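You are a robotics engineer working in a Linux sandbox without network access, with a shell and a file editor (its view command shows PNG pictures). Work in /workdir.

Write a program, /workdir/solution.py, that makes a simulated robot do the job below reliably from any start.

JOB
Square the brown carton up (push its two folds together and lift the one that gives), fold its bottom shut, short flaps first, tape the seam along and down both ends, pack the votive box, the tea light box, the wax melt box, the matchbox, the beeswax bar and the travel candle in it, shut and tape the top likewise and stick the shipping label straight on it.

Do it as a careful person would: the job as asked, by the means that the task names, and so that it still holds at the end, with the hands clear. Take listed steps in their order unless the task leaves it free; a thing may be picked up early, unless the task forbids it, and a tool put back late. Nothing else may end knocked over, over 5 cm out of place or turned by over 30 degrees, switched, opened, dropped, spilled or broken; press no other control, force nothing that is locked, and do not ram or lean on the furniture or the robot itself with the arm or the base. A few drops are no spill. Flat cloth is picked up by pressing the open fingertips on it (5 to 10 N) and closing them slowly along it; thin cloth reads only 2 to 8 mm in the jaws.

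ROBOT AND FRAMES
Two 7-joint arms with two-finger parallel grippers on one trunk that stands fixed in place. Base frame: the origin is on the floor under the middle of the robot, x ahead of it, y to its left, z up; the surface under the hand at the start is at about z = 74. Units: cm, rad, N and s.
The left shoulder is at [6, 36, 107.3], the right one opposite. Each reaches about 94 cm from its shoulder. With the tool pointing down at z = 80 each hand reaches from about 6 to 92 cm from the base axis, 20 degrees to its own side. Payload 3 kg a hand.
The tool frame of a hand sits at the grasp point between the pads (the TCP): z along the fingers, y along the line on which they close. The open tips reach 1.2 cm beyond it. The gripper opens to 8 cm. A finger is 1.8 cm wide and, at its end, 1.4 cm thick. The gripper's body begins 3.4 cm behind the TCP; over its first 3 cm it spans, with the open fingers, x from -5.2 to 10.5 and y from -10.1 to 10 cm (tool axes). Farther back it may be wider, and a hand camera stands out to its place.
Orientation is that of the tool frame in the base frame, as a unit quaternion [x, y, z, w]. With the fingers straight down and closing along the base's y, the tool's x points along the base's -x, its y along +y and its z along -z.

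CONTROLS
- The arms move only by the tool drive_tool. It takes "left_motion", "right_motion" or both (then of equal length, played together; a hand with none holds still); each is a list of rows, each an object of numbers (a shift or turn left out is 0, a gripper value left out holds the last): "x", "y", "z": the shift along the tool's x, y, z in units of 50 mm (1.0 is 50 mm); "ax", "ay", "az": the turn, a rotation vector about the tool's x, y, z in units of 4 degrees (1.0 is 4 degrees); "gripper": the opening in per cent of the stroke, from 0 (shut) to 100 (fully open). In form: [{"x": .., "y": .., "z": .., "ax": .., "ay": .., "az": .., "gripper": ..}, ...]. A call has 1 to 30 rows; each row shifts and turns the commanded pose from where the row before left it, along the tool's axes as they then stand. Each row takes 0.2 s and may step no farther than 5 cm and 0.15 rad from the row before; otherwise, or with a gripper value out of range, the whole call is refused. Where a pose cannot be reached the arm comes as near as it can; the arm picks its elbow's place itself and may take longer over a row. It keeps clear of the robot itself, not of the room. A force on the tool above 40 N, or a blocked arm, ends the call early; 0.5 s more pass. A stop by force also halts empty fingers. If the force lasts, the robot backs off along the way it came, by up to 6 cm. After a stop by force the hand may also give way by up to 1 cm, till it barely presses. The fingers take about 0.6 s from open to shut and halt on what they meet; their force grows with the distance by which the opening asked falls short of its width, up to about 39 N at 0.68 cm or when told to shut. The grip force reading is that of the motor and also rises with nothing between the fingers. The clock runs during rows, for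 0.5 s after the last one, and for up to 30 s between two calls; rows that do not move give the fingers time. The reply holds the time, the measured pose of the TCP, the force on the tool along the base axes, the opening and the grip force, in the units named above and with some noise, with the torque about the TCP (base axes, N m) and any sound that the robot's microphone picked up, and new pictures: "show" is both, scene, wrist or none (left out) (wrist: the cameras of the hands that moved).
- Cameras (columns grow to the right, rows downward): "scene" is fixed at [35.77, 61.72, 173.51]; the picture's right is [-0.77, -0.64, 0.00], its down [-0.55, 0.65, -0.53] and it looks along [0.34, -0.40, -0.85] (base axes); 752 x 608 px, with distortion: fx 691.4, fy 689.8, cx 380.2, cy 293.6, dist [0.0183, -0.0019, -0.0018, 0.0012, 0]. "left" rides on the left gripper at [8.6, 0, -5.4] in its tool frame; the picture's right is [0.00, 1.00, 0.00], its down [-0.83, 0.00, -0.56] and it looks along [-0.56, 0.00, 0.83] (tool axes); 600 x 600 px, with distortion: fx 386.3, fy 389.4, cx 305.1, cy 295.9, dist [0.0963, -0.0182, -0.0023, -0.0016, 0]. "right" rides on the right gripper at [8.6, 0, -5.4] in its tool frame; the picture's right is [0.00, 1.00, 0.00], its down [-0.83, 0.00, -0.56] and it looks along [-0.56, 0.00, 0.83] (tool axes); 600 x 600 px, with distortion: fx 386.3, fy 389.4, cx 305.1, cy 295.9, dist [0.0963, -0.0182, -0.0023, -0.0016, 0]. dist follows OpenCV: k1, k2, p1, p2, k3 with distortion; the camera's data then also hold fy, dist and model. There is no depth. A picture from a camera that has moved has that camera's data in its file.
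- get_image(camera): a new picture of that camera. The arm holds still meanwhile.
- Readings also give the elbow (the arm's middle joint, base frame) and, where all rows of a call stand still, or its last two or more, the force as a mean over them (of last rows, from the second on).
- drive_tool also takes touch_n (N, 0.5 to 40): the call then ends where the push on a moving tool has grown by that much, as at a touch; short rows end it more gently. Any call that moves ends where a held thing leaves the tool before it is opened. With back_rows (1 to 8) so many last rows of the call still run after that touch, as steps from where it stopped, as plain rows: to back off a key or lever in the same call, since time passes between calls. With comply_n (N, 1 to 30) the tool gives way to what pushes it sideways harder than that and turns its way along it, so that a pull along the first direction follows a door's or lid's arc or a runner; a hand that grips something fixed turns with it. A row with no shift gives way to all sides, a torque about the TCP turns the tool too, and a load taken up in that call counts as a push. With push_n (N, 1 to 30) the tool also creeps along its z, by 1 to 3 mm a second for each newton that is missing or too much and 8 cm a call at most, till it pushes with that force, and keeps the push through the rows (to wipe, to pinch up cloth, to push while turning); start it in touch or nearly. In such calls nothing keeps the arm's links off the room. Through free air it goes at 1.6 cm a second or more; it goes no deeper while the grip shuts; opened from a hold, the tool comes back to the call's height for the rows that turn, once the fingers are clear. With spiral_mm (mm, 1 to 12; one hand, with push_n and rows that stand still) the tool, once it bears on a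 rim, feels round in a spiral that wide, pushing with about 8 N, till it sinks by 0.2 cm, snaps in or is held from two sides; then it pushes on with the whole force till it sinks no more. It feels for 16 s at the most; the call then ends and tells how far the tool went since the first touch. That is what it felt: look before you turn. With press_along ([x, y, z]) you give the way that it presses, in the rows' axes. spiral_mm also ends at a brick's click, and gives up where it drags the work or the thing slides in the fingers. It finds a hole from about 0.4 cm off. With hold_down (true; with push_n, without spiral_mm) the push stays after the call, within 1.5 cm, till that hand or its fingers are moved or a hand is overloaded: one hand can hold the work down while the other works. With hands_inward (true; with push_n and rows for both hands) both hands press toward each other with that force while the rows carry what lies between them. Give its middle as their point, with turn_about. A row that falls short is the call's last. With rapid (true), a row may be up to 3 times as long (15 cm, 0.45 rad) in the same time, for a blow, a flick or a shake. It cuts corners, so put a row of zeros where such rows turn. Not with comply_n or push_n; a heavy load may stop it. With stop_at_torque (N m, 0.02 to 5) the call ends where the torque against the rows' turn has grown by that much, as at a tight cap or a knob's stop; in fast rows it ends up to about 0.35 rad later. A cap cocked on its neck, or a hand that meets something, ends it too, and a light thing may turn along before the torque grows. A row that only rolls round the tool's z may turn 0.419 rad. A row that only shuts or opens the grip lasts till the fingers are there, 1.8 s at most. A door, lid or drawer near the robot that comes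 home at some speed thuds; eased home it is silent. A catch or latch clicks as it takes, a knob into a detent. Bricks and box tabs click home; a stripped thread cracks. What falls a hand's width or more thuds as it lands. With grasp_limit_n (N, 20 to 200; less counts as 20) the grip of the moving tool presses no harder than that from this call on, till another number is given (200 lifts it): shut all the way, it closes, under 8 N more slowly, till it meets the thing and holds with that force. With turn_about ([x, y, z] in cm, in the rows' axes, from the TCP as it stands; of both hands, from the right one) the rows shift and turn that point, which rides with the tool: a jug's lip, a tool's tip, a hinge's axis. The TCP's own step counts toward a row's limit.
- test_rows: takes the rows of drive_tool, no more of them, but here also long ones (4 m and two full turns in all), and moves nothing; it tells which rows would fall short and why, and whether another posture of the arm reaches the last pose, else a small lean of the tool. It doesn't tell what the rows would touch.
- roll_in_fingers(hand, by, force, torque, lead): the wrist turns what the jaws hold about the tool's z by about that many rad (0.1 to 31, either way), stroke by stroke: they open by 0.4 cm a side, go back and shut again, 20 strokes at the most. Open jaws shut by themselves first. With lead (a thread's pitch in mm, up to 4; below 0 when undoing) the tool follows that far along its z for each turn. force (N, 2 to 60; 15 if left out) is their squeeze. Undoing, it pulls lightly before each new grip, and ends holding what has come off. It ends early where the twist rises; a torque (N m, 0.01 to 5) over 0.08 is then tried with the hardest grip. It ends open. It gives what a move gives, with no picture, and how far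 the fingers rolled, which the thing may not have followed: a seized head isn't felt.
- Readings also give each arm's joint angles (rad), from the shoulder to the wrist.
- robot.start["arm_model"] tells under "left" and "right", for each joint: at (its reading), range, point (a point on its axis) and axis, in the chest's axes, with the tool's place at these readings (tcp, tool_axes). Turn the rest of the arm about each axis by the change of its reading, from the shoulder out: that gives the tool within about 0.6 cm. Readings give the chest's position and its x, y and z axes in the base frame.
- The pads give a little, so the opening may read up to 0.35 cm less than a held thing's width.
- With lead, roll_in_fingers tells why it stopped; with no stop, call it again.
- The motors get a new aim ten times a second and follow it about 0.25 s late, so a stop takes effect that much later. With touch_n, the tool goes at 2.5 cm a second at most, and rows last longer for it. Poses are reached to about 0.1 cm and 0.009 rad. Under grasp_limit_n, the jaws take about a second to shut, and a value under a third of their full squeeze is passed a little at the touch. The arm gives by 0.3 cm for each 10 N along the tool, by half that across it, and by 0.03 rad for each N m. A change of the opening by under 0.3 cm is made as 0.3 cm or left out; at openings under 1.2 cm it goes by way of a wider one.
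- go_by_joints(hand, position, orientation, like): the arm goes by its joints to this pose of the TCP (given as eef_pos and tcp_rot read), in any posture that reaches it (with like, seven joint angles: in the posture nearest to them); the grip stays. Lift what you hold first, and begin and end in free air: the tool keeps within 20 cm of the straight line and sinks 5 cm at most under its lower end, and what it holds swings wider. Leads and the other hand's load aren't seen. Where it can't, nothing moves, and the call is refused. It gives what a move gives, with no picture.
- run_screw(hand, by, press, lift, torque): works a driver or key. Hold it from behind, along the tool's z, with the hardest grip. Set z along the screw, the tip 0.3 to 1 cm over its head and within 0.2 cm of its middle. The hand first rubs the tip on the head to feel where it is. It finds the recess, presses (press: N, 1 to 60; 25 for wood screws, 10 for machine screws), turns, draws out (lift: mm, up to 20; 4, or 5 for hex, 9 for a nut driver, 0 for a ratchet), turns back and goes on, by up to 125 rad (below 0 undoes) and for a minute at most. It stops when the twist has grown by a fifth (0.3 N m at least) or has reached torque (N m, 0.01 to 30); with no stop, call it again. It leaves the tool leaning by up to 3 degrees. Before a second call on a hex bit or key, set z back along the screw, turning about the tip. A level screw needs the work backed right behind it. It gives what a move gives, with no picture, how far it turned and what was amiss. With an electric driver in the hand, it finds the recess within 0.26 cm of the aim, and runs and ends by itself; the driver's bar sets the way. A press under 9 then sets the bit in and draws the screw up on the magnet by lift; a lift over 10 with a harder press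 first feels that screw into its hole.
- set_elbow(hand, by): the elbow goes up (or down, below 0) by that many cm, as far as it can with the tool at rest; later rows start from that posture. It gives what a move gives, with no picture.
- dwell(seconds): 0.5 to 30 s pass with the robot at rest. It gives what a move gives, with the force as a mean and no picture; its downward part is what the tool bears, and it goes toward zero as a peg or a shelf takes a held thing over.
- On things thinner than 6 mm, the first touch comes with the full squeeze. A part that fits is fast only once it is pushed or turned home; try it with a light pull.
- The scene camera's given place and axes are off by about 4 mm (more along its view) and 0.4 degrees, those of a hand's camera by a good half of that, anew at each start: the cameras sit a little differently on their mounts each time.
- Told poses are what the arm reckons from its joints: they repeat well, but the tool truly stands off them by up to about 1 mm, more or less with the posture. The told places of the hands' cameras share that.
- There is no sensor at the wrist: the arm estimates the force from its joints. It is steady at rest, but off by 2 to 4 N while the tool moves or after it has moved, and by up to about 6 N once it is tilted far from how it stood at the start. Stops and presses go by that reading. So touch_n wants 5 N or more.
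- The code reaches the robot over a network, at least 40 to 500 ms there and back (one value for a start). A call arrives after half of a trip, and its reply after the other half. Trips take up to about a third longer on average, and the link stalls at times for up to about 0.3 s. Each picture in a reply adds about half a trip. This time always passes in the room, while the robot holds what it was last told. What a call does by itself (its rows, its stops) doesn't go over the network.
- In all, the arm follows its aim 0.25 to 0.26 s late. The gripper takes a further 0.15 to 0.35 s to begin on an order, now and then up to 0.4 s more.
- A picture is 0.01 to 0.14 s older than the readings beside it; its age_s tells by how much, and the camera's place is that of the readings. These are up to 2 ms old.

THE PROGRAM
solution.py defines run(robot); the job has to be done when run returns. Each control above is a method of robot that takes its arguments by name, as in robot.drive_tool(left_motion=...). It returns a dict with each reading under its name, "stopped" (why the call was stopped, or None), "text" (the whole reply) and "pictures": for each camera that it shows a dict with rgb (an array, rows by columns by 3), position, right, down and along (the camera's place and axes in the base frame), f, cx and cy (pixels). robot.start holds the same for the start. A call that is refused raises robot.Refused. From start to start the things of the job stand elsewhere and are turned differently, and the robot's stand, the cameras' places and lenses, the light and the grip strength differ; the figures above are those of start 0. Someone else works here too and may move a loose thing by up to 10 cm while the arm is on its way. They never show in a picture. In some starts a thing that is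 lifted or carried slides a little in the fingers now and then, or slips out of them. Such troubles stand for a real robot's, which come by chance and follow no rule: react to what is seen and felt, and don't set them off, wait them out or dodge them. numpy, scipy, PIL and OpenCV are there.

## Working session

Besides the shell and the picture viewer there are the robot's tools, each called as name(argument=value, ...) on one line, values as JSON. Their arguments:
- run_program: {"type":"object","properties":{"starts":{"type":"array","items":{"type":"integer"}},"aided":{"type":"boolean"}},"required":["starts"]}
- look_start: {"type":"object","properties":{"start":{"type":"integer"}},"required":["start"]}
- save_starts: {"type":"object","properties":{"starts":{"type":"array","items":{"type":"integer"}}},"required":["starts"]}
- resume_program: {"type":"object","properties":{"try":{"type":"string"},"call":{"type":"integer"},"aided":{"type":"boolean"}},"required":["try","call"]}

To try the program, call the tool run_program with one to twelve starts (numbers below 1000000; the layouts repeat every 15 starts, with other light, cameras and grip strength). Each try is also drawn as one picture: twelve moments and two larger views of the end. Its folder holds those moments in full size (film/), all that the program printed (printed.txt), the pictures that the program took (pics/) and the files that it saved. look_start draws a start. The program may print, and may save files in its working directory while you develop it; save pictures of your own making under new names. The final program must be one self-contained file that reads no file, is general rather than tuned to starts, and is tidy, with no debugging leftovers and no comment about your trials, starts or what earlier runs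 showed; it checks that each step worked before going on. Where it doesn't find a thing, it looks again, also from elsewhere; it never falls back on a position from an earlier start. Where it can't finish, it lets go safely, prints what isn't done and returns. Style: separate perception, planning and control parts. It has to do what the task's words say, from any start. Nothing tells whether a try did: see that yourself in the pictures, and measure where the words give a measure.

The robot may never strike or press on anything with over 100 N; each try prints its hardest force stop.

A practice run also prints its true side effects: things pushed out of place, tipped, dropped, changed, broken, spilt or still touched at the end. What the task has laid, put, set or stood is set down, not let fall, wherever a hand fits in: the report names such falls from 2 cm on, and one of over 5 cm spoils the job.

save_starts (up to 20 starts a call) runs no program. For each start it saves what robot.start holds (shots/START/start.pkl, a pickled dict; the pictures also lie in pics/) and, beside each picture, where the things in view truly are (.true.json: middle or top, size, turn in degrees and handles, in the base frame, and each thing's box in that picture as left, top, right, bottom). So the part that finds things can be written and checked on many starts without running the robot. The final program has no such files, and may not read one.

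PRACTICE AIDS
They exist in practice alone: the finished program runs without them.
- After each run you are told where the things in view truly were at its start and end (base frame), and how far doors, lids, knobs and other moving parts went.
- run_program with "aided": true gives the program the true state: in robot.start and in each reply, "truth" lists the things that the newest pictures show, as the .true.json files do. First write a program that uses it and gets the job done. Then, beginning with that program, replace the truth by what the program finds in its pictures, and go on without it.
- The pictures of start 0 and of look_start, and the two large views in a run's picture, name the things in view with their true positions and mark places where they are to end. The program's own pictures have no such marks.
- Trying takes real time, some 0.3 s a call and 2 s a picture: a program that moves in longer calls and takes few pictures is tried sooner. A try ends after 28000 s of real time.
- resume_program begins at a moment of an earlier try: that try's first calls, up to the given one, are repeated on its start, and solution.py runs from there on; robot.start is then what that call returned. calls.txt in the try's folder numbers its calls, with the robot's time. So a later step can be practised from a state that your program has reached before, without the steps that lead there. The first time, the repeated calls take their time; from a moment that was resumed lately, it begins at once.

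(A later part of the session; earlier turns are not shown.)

```bash
cd /workdir; ls; ls runs | tail -20; wc -l dev/*.py
```

```text
dev
pics
runs
shots
solution.py
start0
045_start1
046_start1
047_start1
048_start1
049_start1
050_start1
051_start1
052_start1
053_start1
054_start1
055_start1
056_start1
057_start1
059_start1
060_start1
061_start1
062_start0
062_start2
062_start6
062_start9
   258 dev/a_core.py
   289 dev/b_see.py
     9 dev/build.py
   277 dev/c_plan.py
    33 dev/clear.py
   259 dev/core.py
   543 dev/d_control.py
    64 dev/dbg.py
    66 dev/dbg2.py
   381 dev/e_job.py
    48 dev/kin.py
    27 dev/layouts.py
   119 dev/lib.py
    42 dev/mock.py
     0 dev/mock_extra.py
    16 dev/mont.py
    38 dev/stats.py
   493 dev/steps.py
   135 dev/steps_old.py
   493 dev/steps_v2.py
    17 dev/sum.py
    13 dev/t.py
    25 dev/tplan.py
    29 dev/tsee.py
    10 dev/tv.py
  3684 total
```

```bash
cd /workdir; cat dev/d_control.py
```

```text
from c_plan import *  #D
from b_see import reported_pose  #D
from dbg2 import *  #D


# ======================================================================================================================
# Control: pose-level moves on top of the robot's controls, and the skills that are made of them
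# ======================================================================================================================

class Arms:
    """Both hands. `aim` is the pose that each was last told, from which the next rows start."""

    def __init__(self, robot):
        self.robot, self.reply, self.sounds = robot, robot.start, []
        self.aim = {hand: self.pose(hand) for hand in HANDS}

    def call(self, control, **arguments):
        """Call a control of the robot and note what the microphone picked up."""
        try:
            reply = getattr(self.robot, control)(**arguments)
        except self.robot.Refused as why:
            raise Stopped(f"{control} was refused: {why}") from why
        finally:  #D
            count(control)  #D
        for line in reply["text"].splitlines():
            if line.startswith("heard:"):
                self.sounds += line[len("heard:"):].replace(",", " ").split()
        return reply

    def pose(self, hand):
        return reported_pose(self.reply, hand)

    def force(self, hand):
        return np.array(self.reply[hand + "_force"], float)

    def torque(self, hand):
        return np.array(self.reply[hand + "_torque"], float)

    def jaw(self, hand):
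        return self.reply[hand + "_gripper_width"]

    def heard(self):
        """The sounds since this was last asked."""
        sounds, self.sounds = self.sounds, []
        return sounds

    def picture(self, hand):
        """A new picture, together with the latest readings."""
        return {**self.reply, **self.call("get_image", camera=hand)}

    def forget_aim(self, hand):
        self.aim[hand] = self.pose(hand)

    def _rows(self, hand, poses):
        rows, last = [], self.aim[hand]
        for pose in poses:
            shift = last.local(pose.p) / 5
            spin = Rotation.from_matrix(last.R.T @ pose.R).as_rotvec() / math.radians(4)
            row = dict(zip(("x", "y", "z", "ax", "ay", "az"), map(float, np.r_[shift, spin])))
            if pose.jaw is not None:
                row["gripper"] = float(np.clip(pose.jaw * 12.5, 0, 100))
            rows.append(row)
            last = pose
        return rows

    def _fill(self, ways, step, turn):
        """Subdivide the hands' waypoints alike, so that no row is longer than asked."""
        filled, last = {hand: [] for hand in ways}, dict(self.aim)
        for k in range(max(map(len, ways.values()))):
            goal = {hand: way[min(k, len(way) - 1)] for hand, way in ways.items()}
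            rows = max(math.ceil(max(np.linalg.norm(goal[h].p - last[h].p) / step,
                                     turn_between(last[h].R, goal[h].R) / turn, 1) - 1e-6) for h in ways)
            for hand in ways:
                filled[hand] += [between(last[hand], goal[hand], (i + 1) / rows) for i in range(rows)]
            last = goal
        return filled

    def follow(self, ways, step=4.0, turn=7.5, **options):
        """Drive each hand through its waypoints; gives why that ended early, or None."""
        ways = self._fill(ways, step, turn)
        for first in range(0, max(map(len, ways.values())), 30):
            part = {hand: way[first:first + 30] for hand, way in ways.items()}
            self.reply = self.call("drive_tool", **{h + "_motion": self._rows(h, w) for h, w in part.items()}, **options)
            why = self.reply["stopped"] or next((line for line in self.reply["text"].splitlines() if "out of reach" in line), None)
            for hand, way in part.items():
                self.aim[hand] = self.pose(hand) if why or "push_n" in options else way[-1].opened(None)
            if why:
                note(self, why)  #D
                return why
        return None

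    def drive(self, ways, **options):
        """As follow, where an early end is a failure."""
        why = self.follow(ways, **options)
        if why:
            raise Stopped(why)

    def move(self, hand, *poses, **options):
        self.drive({hand: list(poses)}, **options)

    def shift(self, hand, by, **options):
        self.move(hand, self.aim[hand].shifted(by), **options)

    def press(self, hand, poses, force, toward, **options):
        """Follow the poses while pushing in a base-frame direction."""
        along = [float(v) for v in self.aim[hand].R.T @ unit(toward)]
        self.move(hand, *poses, push_n=force, press_along=along, **options)

    def travel(self, ways, **options):
        """A move through free air that ends exactly at its goals."""
        self.drive(ways, **options)
        for hand in ways:
            self.forget_aim(hand)
        off = {hand: way[-1:] for hand, way in ways.items() if way[-1].apart(self.aim[hand]) > 0.2}
        if off:
            self.drive(off)
        for hand, way in ways.items():
            if way[-1].apart(self.pose(hand)) > 1:
                self.forget_aim(hand)
                raise Stopped(f"the {hand} hand does not reach {np.round(way[-1].p)}")

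    def swing(self, ways, **options):
        """As travel, with the wrists turning toward the first waypoints the way that they can."""
        self.travel({hand: swing_over(hand, self.aim[hand], way[0]) + way[1:] for hand, way in ways.items()}, **options)

    def reaches(self, hand, poses):
        """Whether the arm could go through these poses from its present posture."""
        return "fall short" not in self.call("test_rows", **{hand + "_motion": self._rows(hand, poses)})["text"]

    def jump(self, hand, pose, posture=None):
        """Take the empty hand through high, free air to a pose, and the arm to a posture: a plain one if none is given."""
        try:
            self.reply = self.call("go_by_joints", hand=hand, position=pose.p.tolist(),
                                   orientation=Rotation.from_matrix(pose.R).as_quat().tolist(),
                                   like=np.radians(posture or plain_posture(hand, pose)).tolist())
            self.forget_aim(hand)
            if self.reply["stopped"]:
                raise Stopped(self.reply["stopped"])
        except Stopped as why:
            note(self, why)  #D
            self.swing({hand: [pose]})
        if pose.jaw is not None and abs(self.jaw(hand) - pose.jaw) > 0.5:
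            self.set_jaw(hand, pose.jaw)

    def set_jaw(self, hand, width, **options):
        self.follow({hand: [self.aim[hand].opened(width)]}, **options)

    def rise(self, height, hands=HANDS):
        """Lift the hands that are below that height, and draw them in a little if they are stretched out."""
        ways = {}
        for hand in hands:
            if self.aim[hand].p[2] < height - 1:
                goal = self.aim[hand].at_height(height)
                ways[hand] = [goal.shifted(max(0, 3 - spare_reach(hand, goal)) * unit(SHOULDER[hand] - goal.p))]
        if ways:
            self.follow(ways)


def drag_flat_carton(arms, carton, by):
    """Slide the flat carton under the open fingertips of the left hand."""
    pose = Pose(carton.middle * [1, 1, 0] + (TABLE + 1.3 + TIP) * Z, tool_axes(-Z, -carton.axis), 8)
    arms.swing({LEFT: [pose.shifted(15 * Z), pose.shifted(0.5 * Z)]})
    arms.press(LEFT, [arms.aim[LEFT]] * 8, 14, -Z)
    arms.press(LEFT, [arms.aim[LEFT].shifted(by)], 14, -Z, step=0.5)
    arms.shift(LEFT, 3 * Z, step=1)


def open_folds(arms, carton, fingers, by):
    """Push the folds together, lift the right one, slide the carton `by`, and take its walls up to square."""
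    axis, across = carton.axis, carton.across

    def raise_fold(start, end, force=None):
        way = [arms.aim[RIGHT].shifted(carton.fold(skew) - carton.fold(start)) for skew in sweep(start, end, 2)]
        if force:
            arms.press(RIGHT, way, force, across)
        else:
            arms.move(RIGHT, *way)
        if (arms.aim[RIGHT].p - way[-1].p) @ across > 2.5:
            raise Failed("the fold slipped off the fingers")

    arms.travel({hand: [pose.shifted(3 * Z)] for hand, pose in fingers.items()})
    arms.drive({hand: [pose] for hand, pose in fingers.items()}, step=1)
    arms.drive({LEFT: [fingers[LEFT].shifted(-0.3 * across)], RIGHT: [fingers[RIGHT].shifted(1.3 * across)]}, step=0.5)
    skew = carton.skew
    if skew < 6:
        arms.press(RIGHT, [arms.aim[RIGHT]] * 12, 29, across)
        arms.press(RIGHT, [arms.aim[RIGHT].shifted(2 * Z)], 29, across, step=0.15)
        skew = 8.5
    raise_fold(skew, max(skew + 2, 22), 16)
    raise_fold(max(skew + 2, 22), 46, 9)
    arms.shift(LEFT, 0.3 * Z, step=0.2)
    arms.drive({hand: [arms.aim[hand].shifted(by)] for hand in HANDS}, step=1)
    upright = arms.aim[LEFT]
    arms.move(LEFT, *[upright.turned(axis, -tilt, upright.at(-0.9, 0, TIP)).shifted(max(0, 1.8 * sin(tilt) - 0.25) * Z - 1.2 * sin(tilt) * across)
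                      for tilt in sweep(0, 28, 4)])
    raise_fold(48, 80, 8)
    raise_fold(80, 92)
    raise_fold(92, 44)
    arms.drive({LEFT: [arms.aim[LEFT].shifted(2 * across + 6 * Z)], RIGHT: [arms.aim[RIGHT].shifted(6 * Z - 3 * across)]}, step=2)


def set_creases(arms, carton, confirm):
    """Take the raised fold far over to the left, so that the walls spring back to square."""
    across, brace = carton.across, brace_pose(carton)
    carton = carton.shifted(-0.2 * across)

    def arc(start, end, sink):
        return [hook_pose(carton, skew, sink) for skew in sweep(start, end, 2.5)]

    def pressed(start, end, force):
        off = arms.aim[RIGHT].p - hook_pose(carton, start).p
        arms.press(RIGHT, [pose.shifted(off) for pose in arc(start, end, 0)], force, -Z)

    hook = hook_pose(carton, carton.skew, -0.4)
    arms.swing({LEFT: [brace.shifted(22 * Z + 3 * across), brace.shifted(8 * Z + 2 * across)],
                RIGHT: [hook.shifted(14 * Z - 3 * across), hook.shifted(8 * Z - 3 * across)]})
    confirm()
    arms.drive({LEFT: [brace.shifted(0.3 * Z + 1.5 * across)], RIGHT: [hook.shifted(1.2 * Z - 1.8 * across)]}, step=2)
    arms.move(LEFT, brace, step=0.4)
    arms.move(RIGHT, hook, step=0.5)
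    arms.move(RIGHT, *arc(carton.skew, max(carton.skew + 2, 60), -0.1), *arc(max(carton.skew + 2, 60), 78, 0.1))
    arms.press(RIGHT, [arms.aim[RIGHT]] * 6, 22, -Z)
    arms.shift(LEFT, 2.0 * across + 0.3 * Z, step=0.5)
    pressed(78, 94, 22)
    arms.move(LEFT, arms.aim[LEFT].shifted(2 * across + 6 * Z), arms.aim[LEFT].shifted(12 * across + 14 * Z), arms.aim[LEFT].shifted(24 * across + 26 * Z - 6 * X))
    pressed(94, 105, 12)
    arms.move(RIGHT, *arc(105, 120, 0.1), *arc(120, 137, 0))
    arms.move(RIGHT, *arc(137, 110, 0), *arc(110, 95, -0.2))
    arms.shift(RIGHT, Z - 2 * across, step=0.4)
    arms.shift(RIGHT, 5 * Z)


def stand_up(arms, carton, station, confirm):
    """Pinch the upper bottom flap of the lying tube, let the tube hang from it, and stand it on its top flaps."""
    axis, across, e1, e2 = carton.axis, carton.across, station.R[:, 0], station.R[:, 1]
    crease = carton.fold(carton.skew) + LONG / 2 * across + CARD / 2 * Z - DEPTH / 2 * axis
    pinch = Pose(crease - (FLAP - 1.8) * axis, tool_axes(axis, -across), 5)
    arms.swing({RIGHT: [pinch.shifted(14 * Z - 9 * axis), pinch.shifted(-6 * axis)]})
    confirm()
    arms.move(RIGHT, pinch, step=1.5)
    arms.set_jaw(RIGHT, 0)
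    arms.shift(RIGHT, 16 * Z, step=2)
    crease = station.at(-SHORT / 2 * cos(carton.skew), -SHORT / 2, FLAP + DEPTH)
    stood = Pose(crease + (FLAP - 1.8) * Z - CARD / 2 * e2, tool_axes(-Z, -e1))
    hanging = stood.turned(e1, 3, crease)
    arms.move(RIGHT, Pose(arms.aim[RIGHT].p, tool_axes(-Z, -across)), hanging.shifted(7.5 * Z), step=2, turn=6)
    arms.move(RIGHT, hanging.shifted(0.1 * Z), stood, step=0.8, turn=3)
    arms.set_jaw(RIGHT, 4)
    arms.shift(RIGHT, 8 * Z)


def fold_short_flaps(arms, carton, confirm):
    """Bend both short flaps far in, so that they stay nearly shut."""
    rim, (e1, e2, _) = carton.rim, carton.rim.R.T
    first = {LEFT: carton.flaps[FAR_FLAP] - 18, RIGHT: carton.flaps[NEAR_FLAP] - 18}

    def touch(hand, angle):
        end, tilt, yaw = (1, 14 * ramp(angle, 20, 90) - 2, 35) if hand == LEFT else (-1, 38, 30)
        R = rot(e2, end * tilt) @ tool_axes(-Z, end * (cos(yaw) * e2 + sin(yaw) * e1))
        return on_flap(rim.at(end * LONG / 2, -end * 0.8, -0.4), -end * e1, R, max(angle, first[hand]), 5.4 - ramp(angle, 10, 70))

    ready, start = {hand: touch(hand, first[hand]) for hand in HANDS}, min(first.values())
    aside = {LEFT: 18 * e2 - 3 * e1, RIGHT: -18 * e2}
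    arms.swing({hand: [pose.shifted(8 * Z + aside[hand]), pose.shifted(6 * Z)] for hand, pose in ready.items()})
    confirm()
    arms.drive({hand: [pose] for hand, pose in ready.items()}, step=2)
    arms.drive({hand: [touch(hand, angle) for angle in (*sweep(start, 135, 5), *sweep(135, 55, 6))] for hand in HANDS})
    arms.drive({LEFT: [arms.aim[LEFT].shifted(12 * Z - 2 * e1)], RIGHT: [arms.aim[RIGHT].shifted(12 * Z - 12 * e1)]})


def shut_long_flaps(arms, carton, confirm):
    """Shut the long flaps and leave the left hand holding both down.

    They would jam on the corners of the short flaps, so the left hand keeps those flat till the right flap is over them.
    """
    rim, (e1, e2, _) = carton.rim, carton.rim.R.T
    left, right = carton.flaps[[LEFT_FLAP, RIGHT_FLAP]]
    hold = Pose.placing([0, 0, TIP], rim.at(0, 3.6, -0.3), rot(e1, -4) @ tool_axes(-Z, e2), 8)
    pinch = Pose(rim.at(-LONG / 2 + 0.7, -SHORT / 2 - CARD / 2, 6), tool_axes(e1, Z))

    def rolled(angle):
        return pinch.turned(e1, -angle, rim.at(0, -SHORT / 2, 0))

    def straddle(angle, reach=4.2):
        out = -(reach if angle > 0 else FLAP) * sin(angle)
        touch = rim.at(-2, SHORT / 2 + CARD * cos(angle) + out, reach * cos(angle) + CARD * sin(angle))
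        return Pose.placing([0, 0, TIP], touch - 4 * e2, rot(e2, 18) @ tool_axes(-Z, -e1), 8)

    first = rolled(right).opened(4.5)
    arms.swing({LEFT: [hold.shifted(15 * Z)], RIGHT: [first.shifted(-9 * e1 + 10 * Z - 6 * e2), first.shifted(-7 * e1 + 3 * Z)]})
    confirm()
    if max(left, right) < 22:
        arms.move(LEFT, hold.shifted(4 * Z), hold, step=1.5)
    arms.move(RIGHT, first.shifted(-5 * e1), first, step=2)
    arms.set_jaw(RIGHT, 0)
    arms.move(RIGHT, *map(rolled, sweep(right, 50, 5)))
    ready = straddle(left).shifted(1.8 * e2)
    arms.move(LEFT, hold.shifted(12 * Z), ready.shifted(8 * Z))
    arms.move(RIGHT, *map(rolled, sweep(50, 73, 5)))
    arms.move(LEFT, ready, step=2)
    arms.move(LEFT, *map(straddle, sweep(left - 5, 72, 5)))
    arms.set_jaw(RIGHT, 1.6)
    arms.shift(RIGHT, -6 * e1, step=1.5)
    arms.move(LEFT, *map(straddle, (78, 85, 90)))
    level = Pose(arms.aim[RIGHT].p - 12 * e2 + 4 * Z, pinch.R)
    arms.move(RIGHT, level, Pose(level.p + 4 * e1 - 12 * e2 + 6 * Z, rot(e2, -40) @ tool_axes(-Z, -e2)))
    tips = arms.aim[LEFT].at(0, 0, TIP)
    arms.press(LEFT, [arms.aim[LEFT].turned(e2, -angle, tips) for angle in sweep(0, 47, 4)], 20, -Z)
    arms.press(LEFT, [arms.aim[LEFT]] * 6, 25, -Z, hold_down=True)


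def hold_left_flap(arms, top):
    """Take the left hand off the seam and hold the carton down beside it."""
    e1, e2, _ = top.R.T
    side = Pose.placing([0.9, 0, TIP], top.at(0, 6.3, 0), rot(e1, -35) @ tool_axes(-Z, e2), 8)
    lifted = arms.aim[LEFT].shifted(4 * Z)
    arms.move(LEFT, lifted, step=0.7)
    arms.travel({LEFT: [lifted.shifted(14 * e2 + 2 * Z), side.shifted(10 * e2 + 6 * Z), side.shifted(3 * Z)]})
    arms.move(LEFT, side.shifted(0.2 * Z), step=0.7)
    arms.press(LEFT, [arms.aim[LEFT]] * 8, 22, -Z, hold_down=True)


class Taping:
    """One strip from the gun in the right hand: up the far wall, along the seam toward the robot, down the near wall.

    The gun rips as tape pays out and snaps as it is cut. It twists in the jaws if pressed hard, so its pressure is
    set by how far the hand is told into the card.
    """

    END, TAIL = LONG / 2 + CARD, 5.1

    def __init__(self, arms, top):
        self.arms, self.top, self.grip = arms, top, GUN_GRASP
        self.e1, self.e2 = top.R[:, 0], top.R[:, 1]

    def gun(self, along, height, slope):
        return gun_frame(self.top.at(along, 0, height), -self.e1, slope) * self.grip

    def roller(self):
        return self.top.local((self.arms.pose(RIGHT) * self.grip.inverse()).p)

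    def expect(self, sound, where):
        tlog(self, where)  #D
        if sound not in self.arms.heard():
            raise Failed(f"no tape was laid {where}")

    def lay(self):
        self.up_far_wall()
        self.along_seam()
        self.down_near_wall()
        self.cut()

    def up_far_wall(self):
        arms, wall, low = self.arms, self.END + ROLLER_RADIUS, -self.TAIL - 0.2
        start = self.gun(wall + 2.5, low, 87)
        arms.travel({RIGHT: [start.shifted(-14 * self.e2 + 4 * Z), start]}, step=2.5, turn=5)
        arms.move(RIGHT, self.gun(wall + 1.2, low, 87), step=0.7)
        free = arms.torque(RIGHT) @ self.e2
        arms.heard()
        for along in sweep(wall + 1.2, wall - 2.4, 0.3):
            arms.move(RIGHT, self.gun(along, low, 87))
            if free - arms.torque(RIGHT) @ self.e2 > 0.3 or "rip" in arms.sounds:
                break
        else:
            raise Failed("the roller does not meet the far wall")
        tlog(self, f"touch {along - wall:.1f}")  #D
        for bite in (1.0, 1.5, 2.0):
            arms.move(RIGHT, self.gun(along - bite, low + 0.3 * bite, 87), step=0.3)
            if "rip" in arms.sounds:
                break
        self.expect("rip", "on the far wall")
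        arms.move(RIGHT, self.gun(along - bite, -0.6, 87), step=0.5)
        arms.move(RIGHT, self.gun(along - bite - 0.2, ROLLER_RADIUS - 0.4, 87), self.gun(self.END - 1.2, ROLLER_RADIUS - 0.5, 87), step=0.4)
        tlog(self, f"bite {bite}")  #D

    def along_seam(self):
        def roll_to(along, slope):
            self.arms.move(RIGHT, self.gun(along, self.roller()[2] - 0.3, slope), step=0.6)

        for along, slope in ((self.END - 1.5, 87), (self.END - 1.8, 87), (self.END - 2.5, 88), (5, 95)):
            roll_to(along, slope)
            tlog(self, "top")  #D
        # The roller now bears on the top, whose height is known: that tells where the handle really sits in the jaws.
        self.grip = self.grip.shifted((self.roller()[2] - ROLLER_RADIUS + 0.05) * X)
        hold_left_flap(self.arms, self.top)
        for along, slope in ((0, 80), (-5, 80), (1 - self.END, 70)):
            roll_to(along, slope)
        self.expect("rip", "along the seam")

    def down_near_wall(self):
        arms, clear, height = self.arms, -self.END - ROLLER_RADIUS - 0.8, ROLLER_RADIUS - 0.2
        arms.move(RIGHT, self.gun(-self.END - 0.4, height, 68), self.gun(clear, height, 65), step=0.4)
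        arms.move(RIGHT, *[self.gun(clear, 0.2, slope) for slope in sweep(65, 0, 5)], self.gun(clear, -0.5, 0))
        arms.press(RIGHT, [arms.aim[RIGHT].shifted(-0.6 * Z)], 8, self.e1, step=0.07)
        tlog(self, "near")  #D
        arms.shift(RIGHT, (-self.TAIL - self.roller()[2]) * Z, step=0.5)
        self.expect("rip", "on the near wall")

    def cut(self):
        """Tip the gun about its roller till the blade crosses the taut tape."""
        arms = self.arms
        axle = (arms.aim[RIGHT] * self.grip.inverse()).p
        for turn in (30, 10, 10, 5, 5, 5, 5, 5):
            arms.move(RIGHT, *[arms.aim[RIGHT].turned(self.e2, angle, axle).shifted(-angle / 200 * Z) for angle in sweep(0, turn, 3)])
            if "snap" in arms.heard():
                break
        else:
            raise Failed("the tape was not cut")
        tlog(self, f"cut {turn}")  #D
        arms.shift(RIGHT, -4 * self.e1, step=0.8)
        arms.forget_aim(RIGHT)


def take_gun(arms, grasp):
    arms.move(RIGHT, grasp.shifted(4 * Z), grasp, step=1.5)
    arms.set_jaw(RIGHT, 0)
    if not 1.7 < arms.jaw(RIGHT) < 2.7:
        raise Failed("the fingers did not close on the gun's handle")
    arms.shift(RIGHT, 3 * Z, step=1)


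def return_gun(arms, grasp, top):
    """Bring the gun round the right side of the carton and lay it where it was taken."""
    arms.shift(RIGHT, -14 * top.R[:, 1] + 6 * top.R[:, 0] + 8 * Z, step=2.5)
    halfway = Pose([55, -22, 108], between(arms.aim[RIGHT], grasp, 0.5).R)
    arms.travel({RIGHT: [halfway, grasp.shifted(22 * Z), grasp.shifted(3 * Z)]}, step=2.5, turn=5)
    arms.follow({RIGHT: [grasp.shifted(0.1 * Z)]}, step=0.5)
    arms.set_jaw(RIGHT, 6)
    arms.shift(RIGHT, 8 * Z)


def turn_over(arms, carton, station, confirm):
    """Clamp the long walls and roll the carton onto its taped bottom.

    Fingertips hold only where they lie nearly flat on the wall; a hand that is pitched down more merely backs it.
    """
    depth, half = 8.4, SHORT / 2 + CARD
    start, end = carton.top.shifted(-(depth + 0.15) * Z), station.shifted((depth - 0.1) * Z)

    def hands(axle, roll, left_pitch, right_pitch, play=-0.6):
        e1, e2, upper = axle.R[:, 0], axle.R[:, 1], 0.9 * Z
        left, right = tool_axes(-e2, Z), rot(e2, roll) @ tool_axes(e2, -Z)
        return {hand: Pose.placing(upper @ R + [0, 0, TIP], axle.p + SIDE[hand] * (half + play) * e2 + upper, rot(e1, SIDE[hand] * pitch) @ R, jaw)
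                for hand, R, pitch, jaw in ((LEFT, left, left_pitch, 0), (RIGHT, right, right_pitch, 8))}

    def ways(*stages):
        return {hand: [hands(*stage)[hand] for stage in stages] for hand in HANDS}

    for hand in HANDS:
        arms.jump(hand, Pose(start.at(-2, 23 * SIDE[hand], 24), tool_axes(-Z, SIDE[hand] * Y)))
    arms.travel({hand: [pose.shifted(14 * Z), pose.shifted(5 * Z)] for hand, pose in hands(start, 0, 8, 42, 4).items()})
    confirm()
    arms.travel(ways((start, 0, 8, 42, 3)))
    arms.drive(ways((start, 0, 8, 42)), step=0.5)
    up, over = start.at_height(TABLE + 23), end.at_height(TABLE + 23)
    arms.drive(ways((up, 0, 8, 42)), step=1.5)
    arms.drive(ways(*[(up, 0, 8, pitch) for pitch in sweep(42, 0, 4)], *[(up, 0, pitch, 0) for pitch in sweep(8, 25, 4)]))
    arms.drive(ways(*[(between(up, over, roll / 180), roll, 25, 0) for roll in sweep(0, 180, 5)], (over, 180, 25, 4), (over, 180, 25, 9)))
    arms.drive(ways((end.shifted(2 * Z), 180, 25, 9)), step=1.5)
    arms.drive(ways((end, 180, 25, 9)), step=0.4)
    arms.drive(ways((end, 180, 25, 9, 3)), step=0.6)
    arms.drive(ways((end.shifted(26 * Z), 180, 25, 25, 12)))


def flare_long_flaps(arms, carton, confirm):
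    """Bend the long flaps far out, so that they stay clear of the hand that packs."""
    rim, (e1, e2, _) = carton.rim, carton.rim.R.T
    first = {LEFT: -carton.flaps[LEFT_FLAP] - 10, RIGHT: -carton.flaps[RIGHT_FLAP] - 10}

    def touch(hand, bend):
        side = SIDE[hand]
        R = rot(e1, -side * 15) @ tool_axes(-Z, side * e2)
        return on_flap(rim.at(0, side * (SHORT / 2 + CARD), 0), side * e2, R, max(bend, first[hand]), 6)

    ready = {hand: touch(hand, first[hand]) for hand in HANDS}
    arms.swing({hand: [pose.shifted(12 * Z + 8 * SIDE[hand] * e2), pose.shifted(5 * Z)] for hand, pose in ready.items()})
    confirm()
    arms.drive({hand: [pose] for hand, pose in ready.items()}, step=1.5)
    arms.drive({hand: [touch(hand, bend) for bend in (*sweep(min(first.values()), 115, 5), *sweep(115, 50, 6))] for hand in HANDS})
    arms.drive({hand: [arms.aim[hand].shifted(10 * Z)] for hand in HANDS})


def grasp_good(arms, name, grasp):
    """Close on the good from the hover, and lift it off the table."""
    arms.move(LEFT, grasp.backed(4), grasp, step=1.5)
    arms.set_jaw(LEFT, 0, grasp_limit_n=20)
    if not SIZE[name][1] - 0.7 < arms.jaw(LEFT) < grasp.jaw - 0.5:
        raise Failed(f"the fingers did not close on the {name}")
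    arms.shift(LEFT, 3 * Z + unit(SHOULDER[LEFT] - grasp.p), step=1)


def set_down(arms, name, goal):
    """Lower the held good till it bears on what is under it, and let it go."""
    arms.travel({LEFT: [goal.shifted(2.5 * Z)]}, step=2)
    if arms.jaw(LEFT) < SIZE[name][1] - 0.7:
        raise Failed(f"the {name} slipped out of the fingers")
    if not arms.follow({LEFT: [goal.shifted(0.4 * Z)]}, step=0.4, touch_n=12):
        arms.follow({LEFT: [goal.shifted(-0.8 * Z)]}, step=0.12, touch_n=7)
    say(f"down {name[:3]} {arms.pose(LEFT).p[2] - goal.p[2]:.2f} F{arms.force(LEFT)[2]:.0f} w{arms.jaw(LEFT):.1f}")  #D
    arms.set_jaw(LEFT, arms.jaw(LEFT) + 1.5)


def push_aside(arms, floor):
    """Push the box just set down to the right wall, where the hand has no room to set it."""
    R = arms.aim[LEFT].R
    start, end = Pose(floor.at(0, 5.0, 4.2), R), Pose(floor.at(0, 1.2, 4.2), R)
    arms.shift(LEFT, 3.7 * Z, step=1)
    arms.move(LEFT, start.shifted(2.5 * Z).opened(0), start, step=1)
    arms.move(LEFT, end, step=0.5)
    arms.shift(LEFT, floor.R[:, 1] + Z, step=1)


def take_label(arms, label):
    """Pinch the label's free end and peel it off the feeder."""
    forward, pinch = label.R[:, 0], label_pinch(label)
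    arms.travel({RIGHT: [pinch.shifted(-5 * forward - 0.5 * Z)]})
    arms.move(RIGHT, pinch.shifted(-0.5 * Z), pinch, step=1)
    arms.set_jaw(RIGHT, 0)
    rep(arms, "label")  #D
    arms.shift(RIGHT, -2 * forward + 2 * Z, step=0.4)
    arms.shift(RIGHT, -5 * forward + 14 * Z, step=1)


def stick_label(arms, place):
    """Set the label's far end on the carton, lay it down toward the robot, and slide the finger out from under it."""
    e1, first = place.R[:, 0], laying_pose(place, 58)
    arms.travel({RIGHT: [first.shifted(6 * Z), first.shifted(Z)]}, step=2.5)
    arms.move(RIGHT, first, step=0.4)
    arms.move(RIGHT, *[laying_pose(place, slope) for slope in sweep(58, 14.5, 3)])
    arms.move(RIGHT, *[arms.aim[RIGHT].shifted(0.25 * Z).opened(1.6)] * 2)
    arms.shift(RIGHT, -4.5 * e1, step=0.3)
    arms.shift(RIGHT, -3 * e1 + 8 * Z, step=1)


def smooth_label(arms, label):
    """Stroke the label down from end to end with the shut fingertips."""
    e1 = label.R[:, 0]
    start = Pose.placing([0.9, 0, TIP], label.at(LABEL_LENGTH / 2 - 1.5, -1, 0), rot(e1, 20) @ label_axes(e1, 90), 0)
    arms.travel({RIGHT: [start.shifted(8 * Z), start.shifted(0.6 * Z)]})
    arms.press(RIGHT, [arms.aim[RIGHT]] * 6, 8, -Z)
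    arms.press(RIGHT, [arms.aim[RIGHT].shifted((3 - LABEL_LENGTH) * e1)], 8, -Z, step=0.4)
    rep(arms, "smoothed")  #D
    arms.shift(RIGHT, 6 * Z, step=1.5)
```

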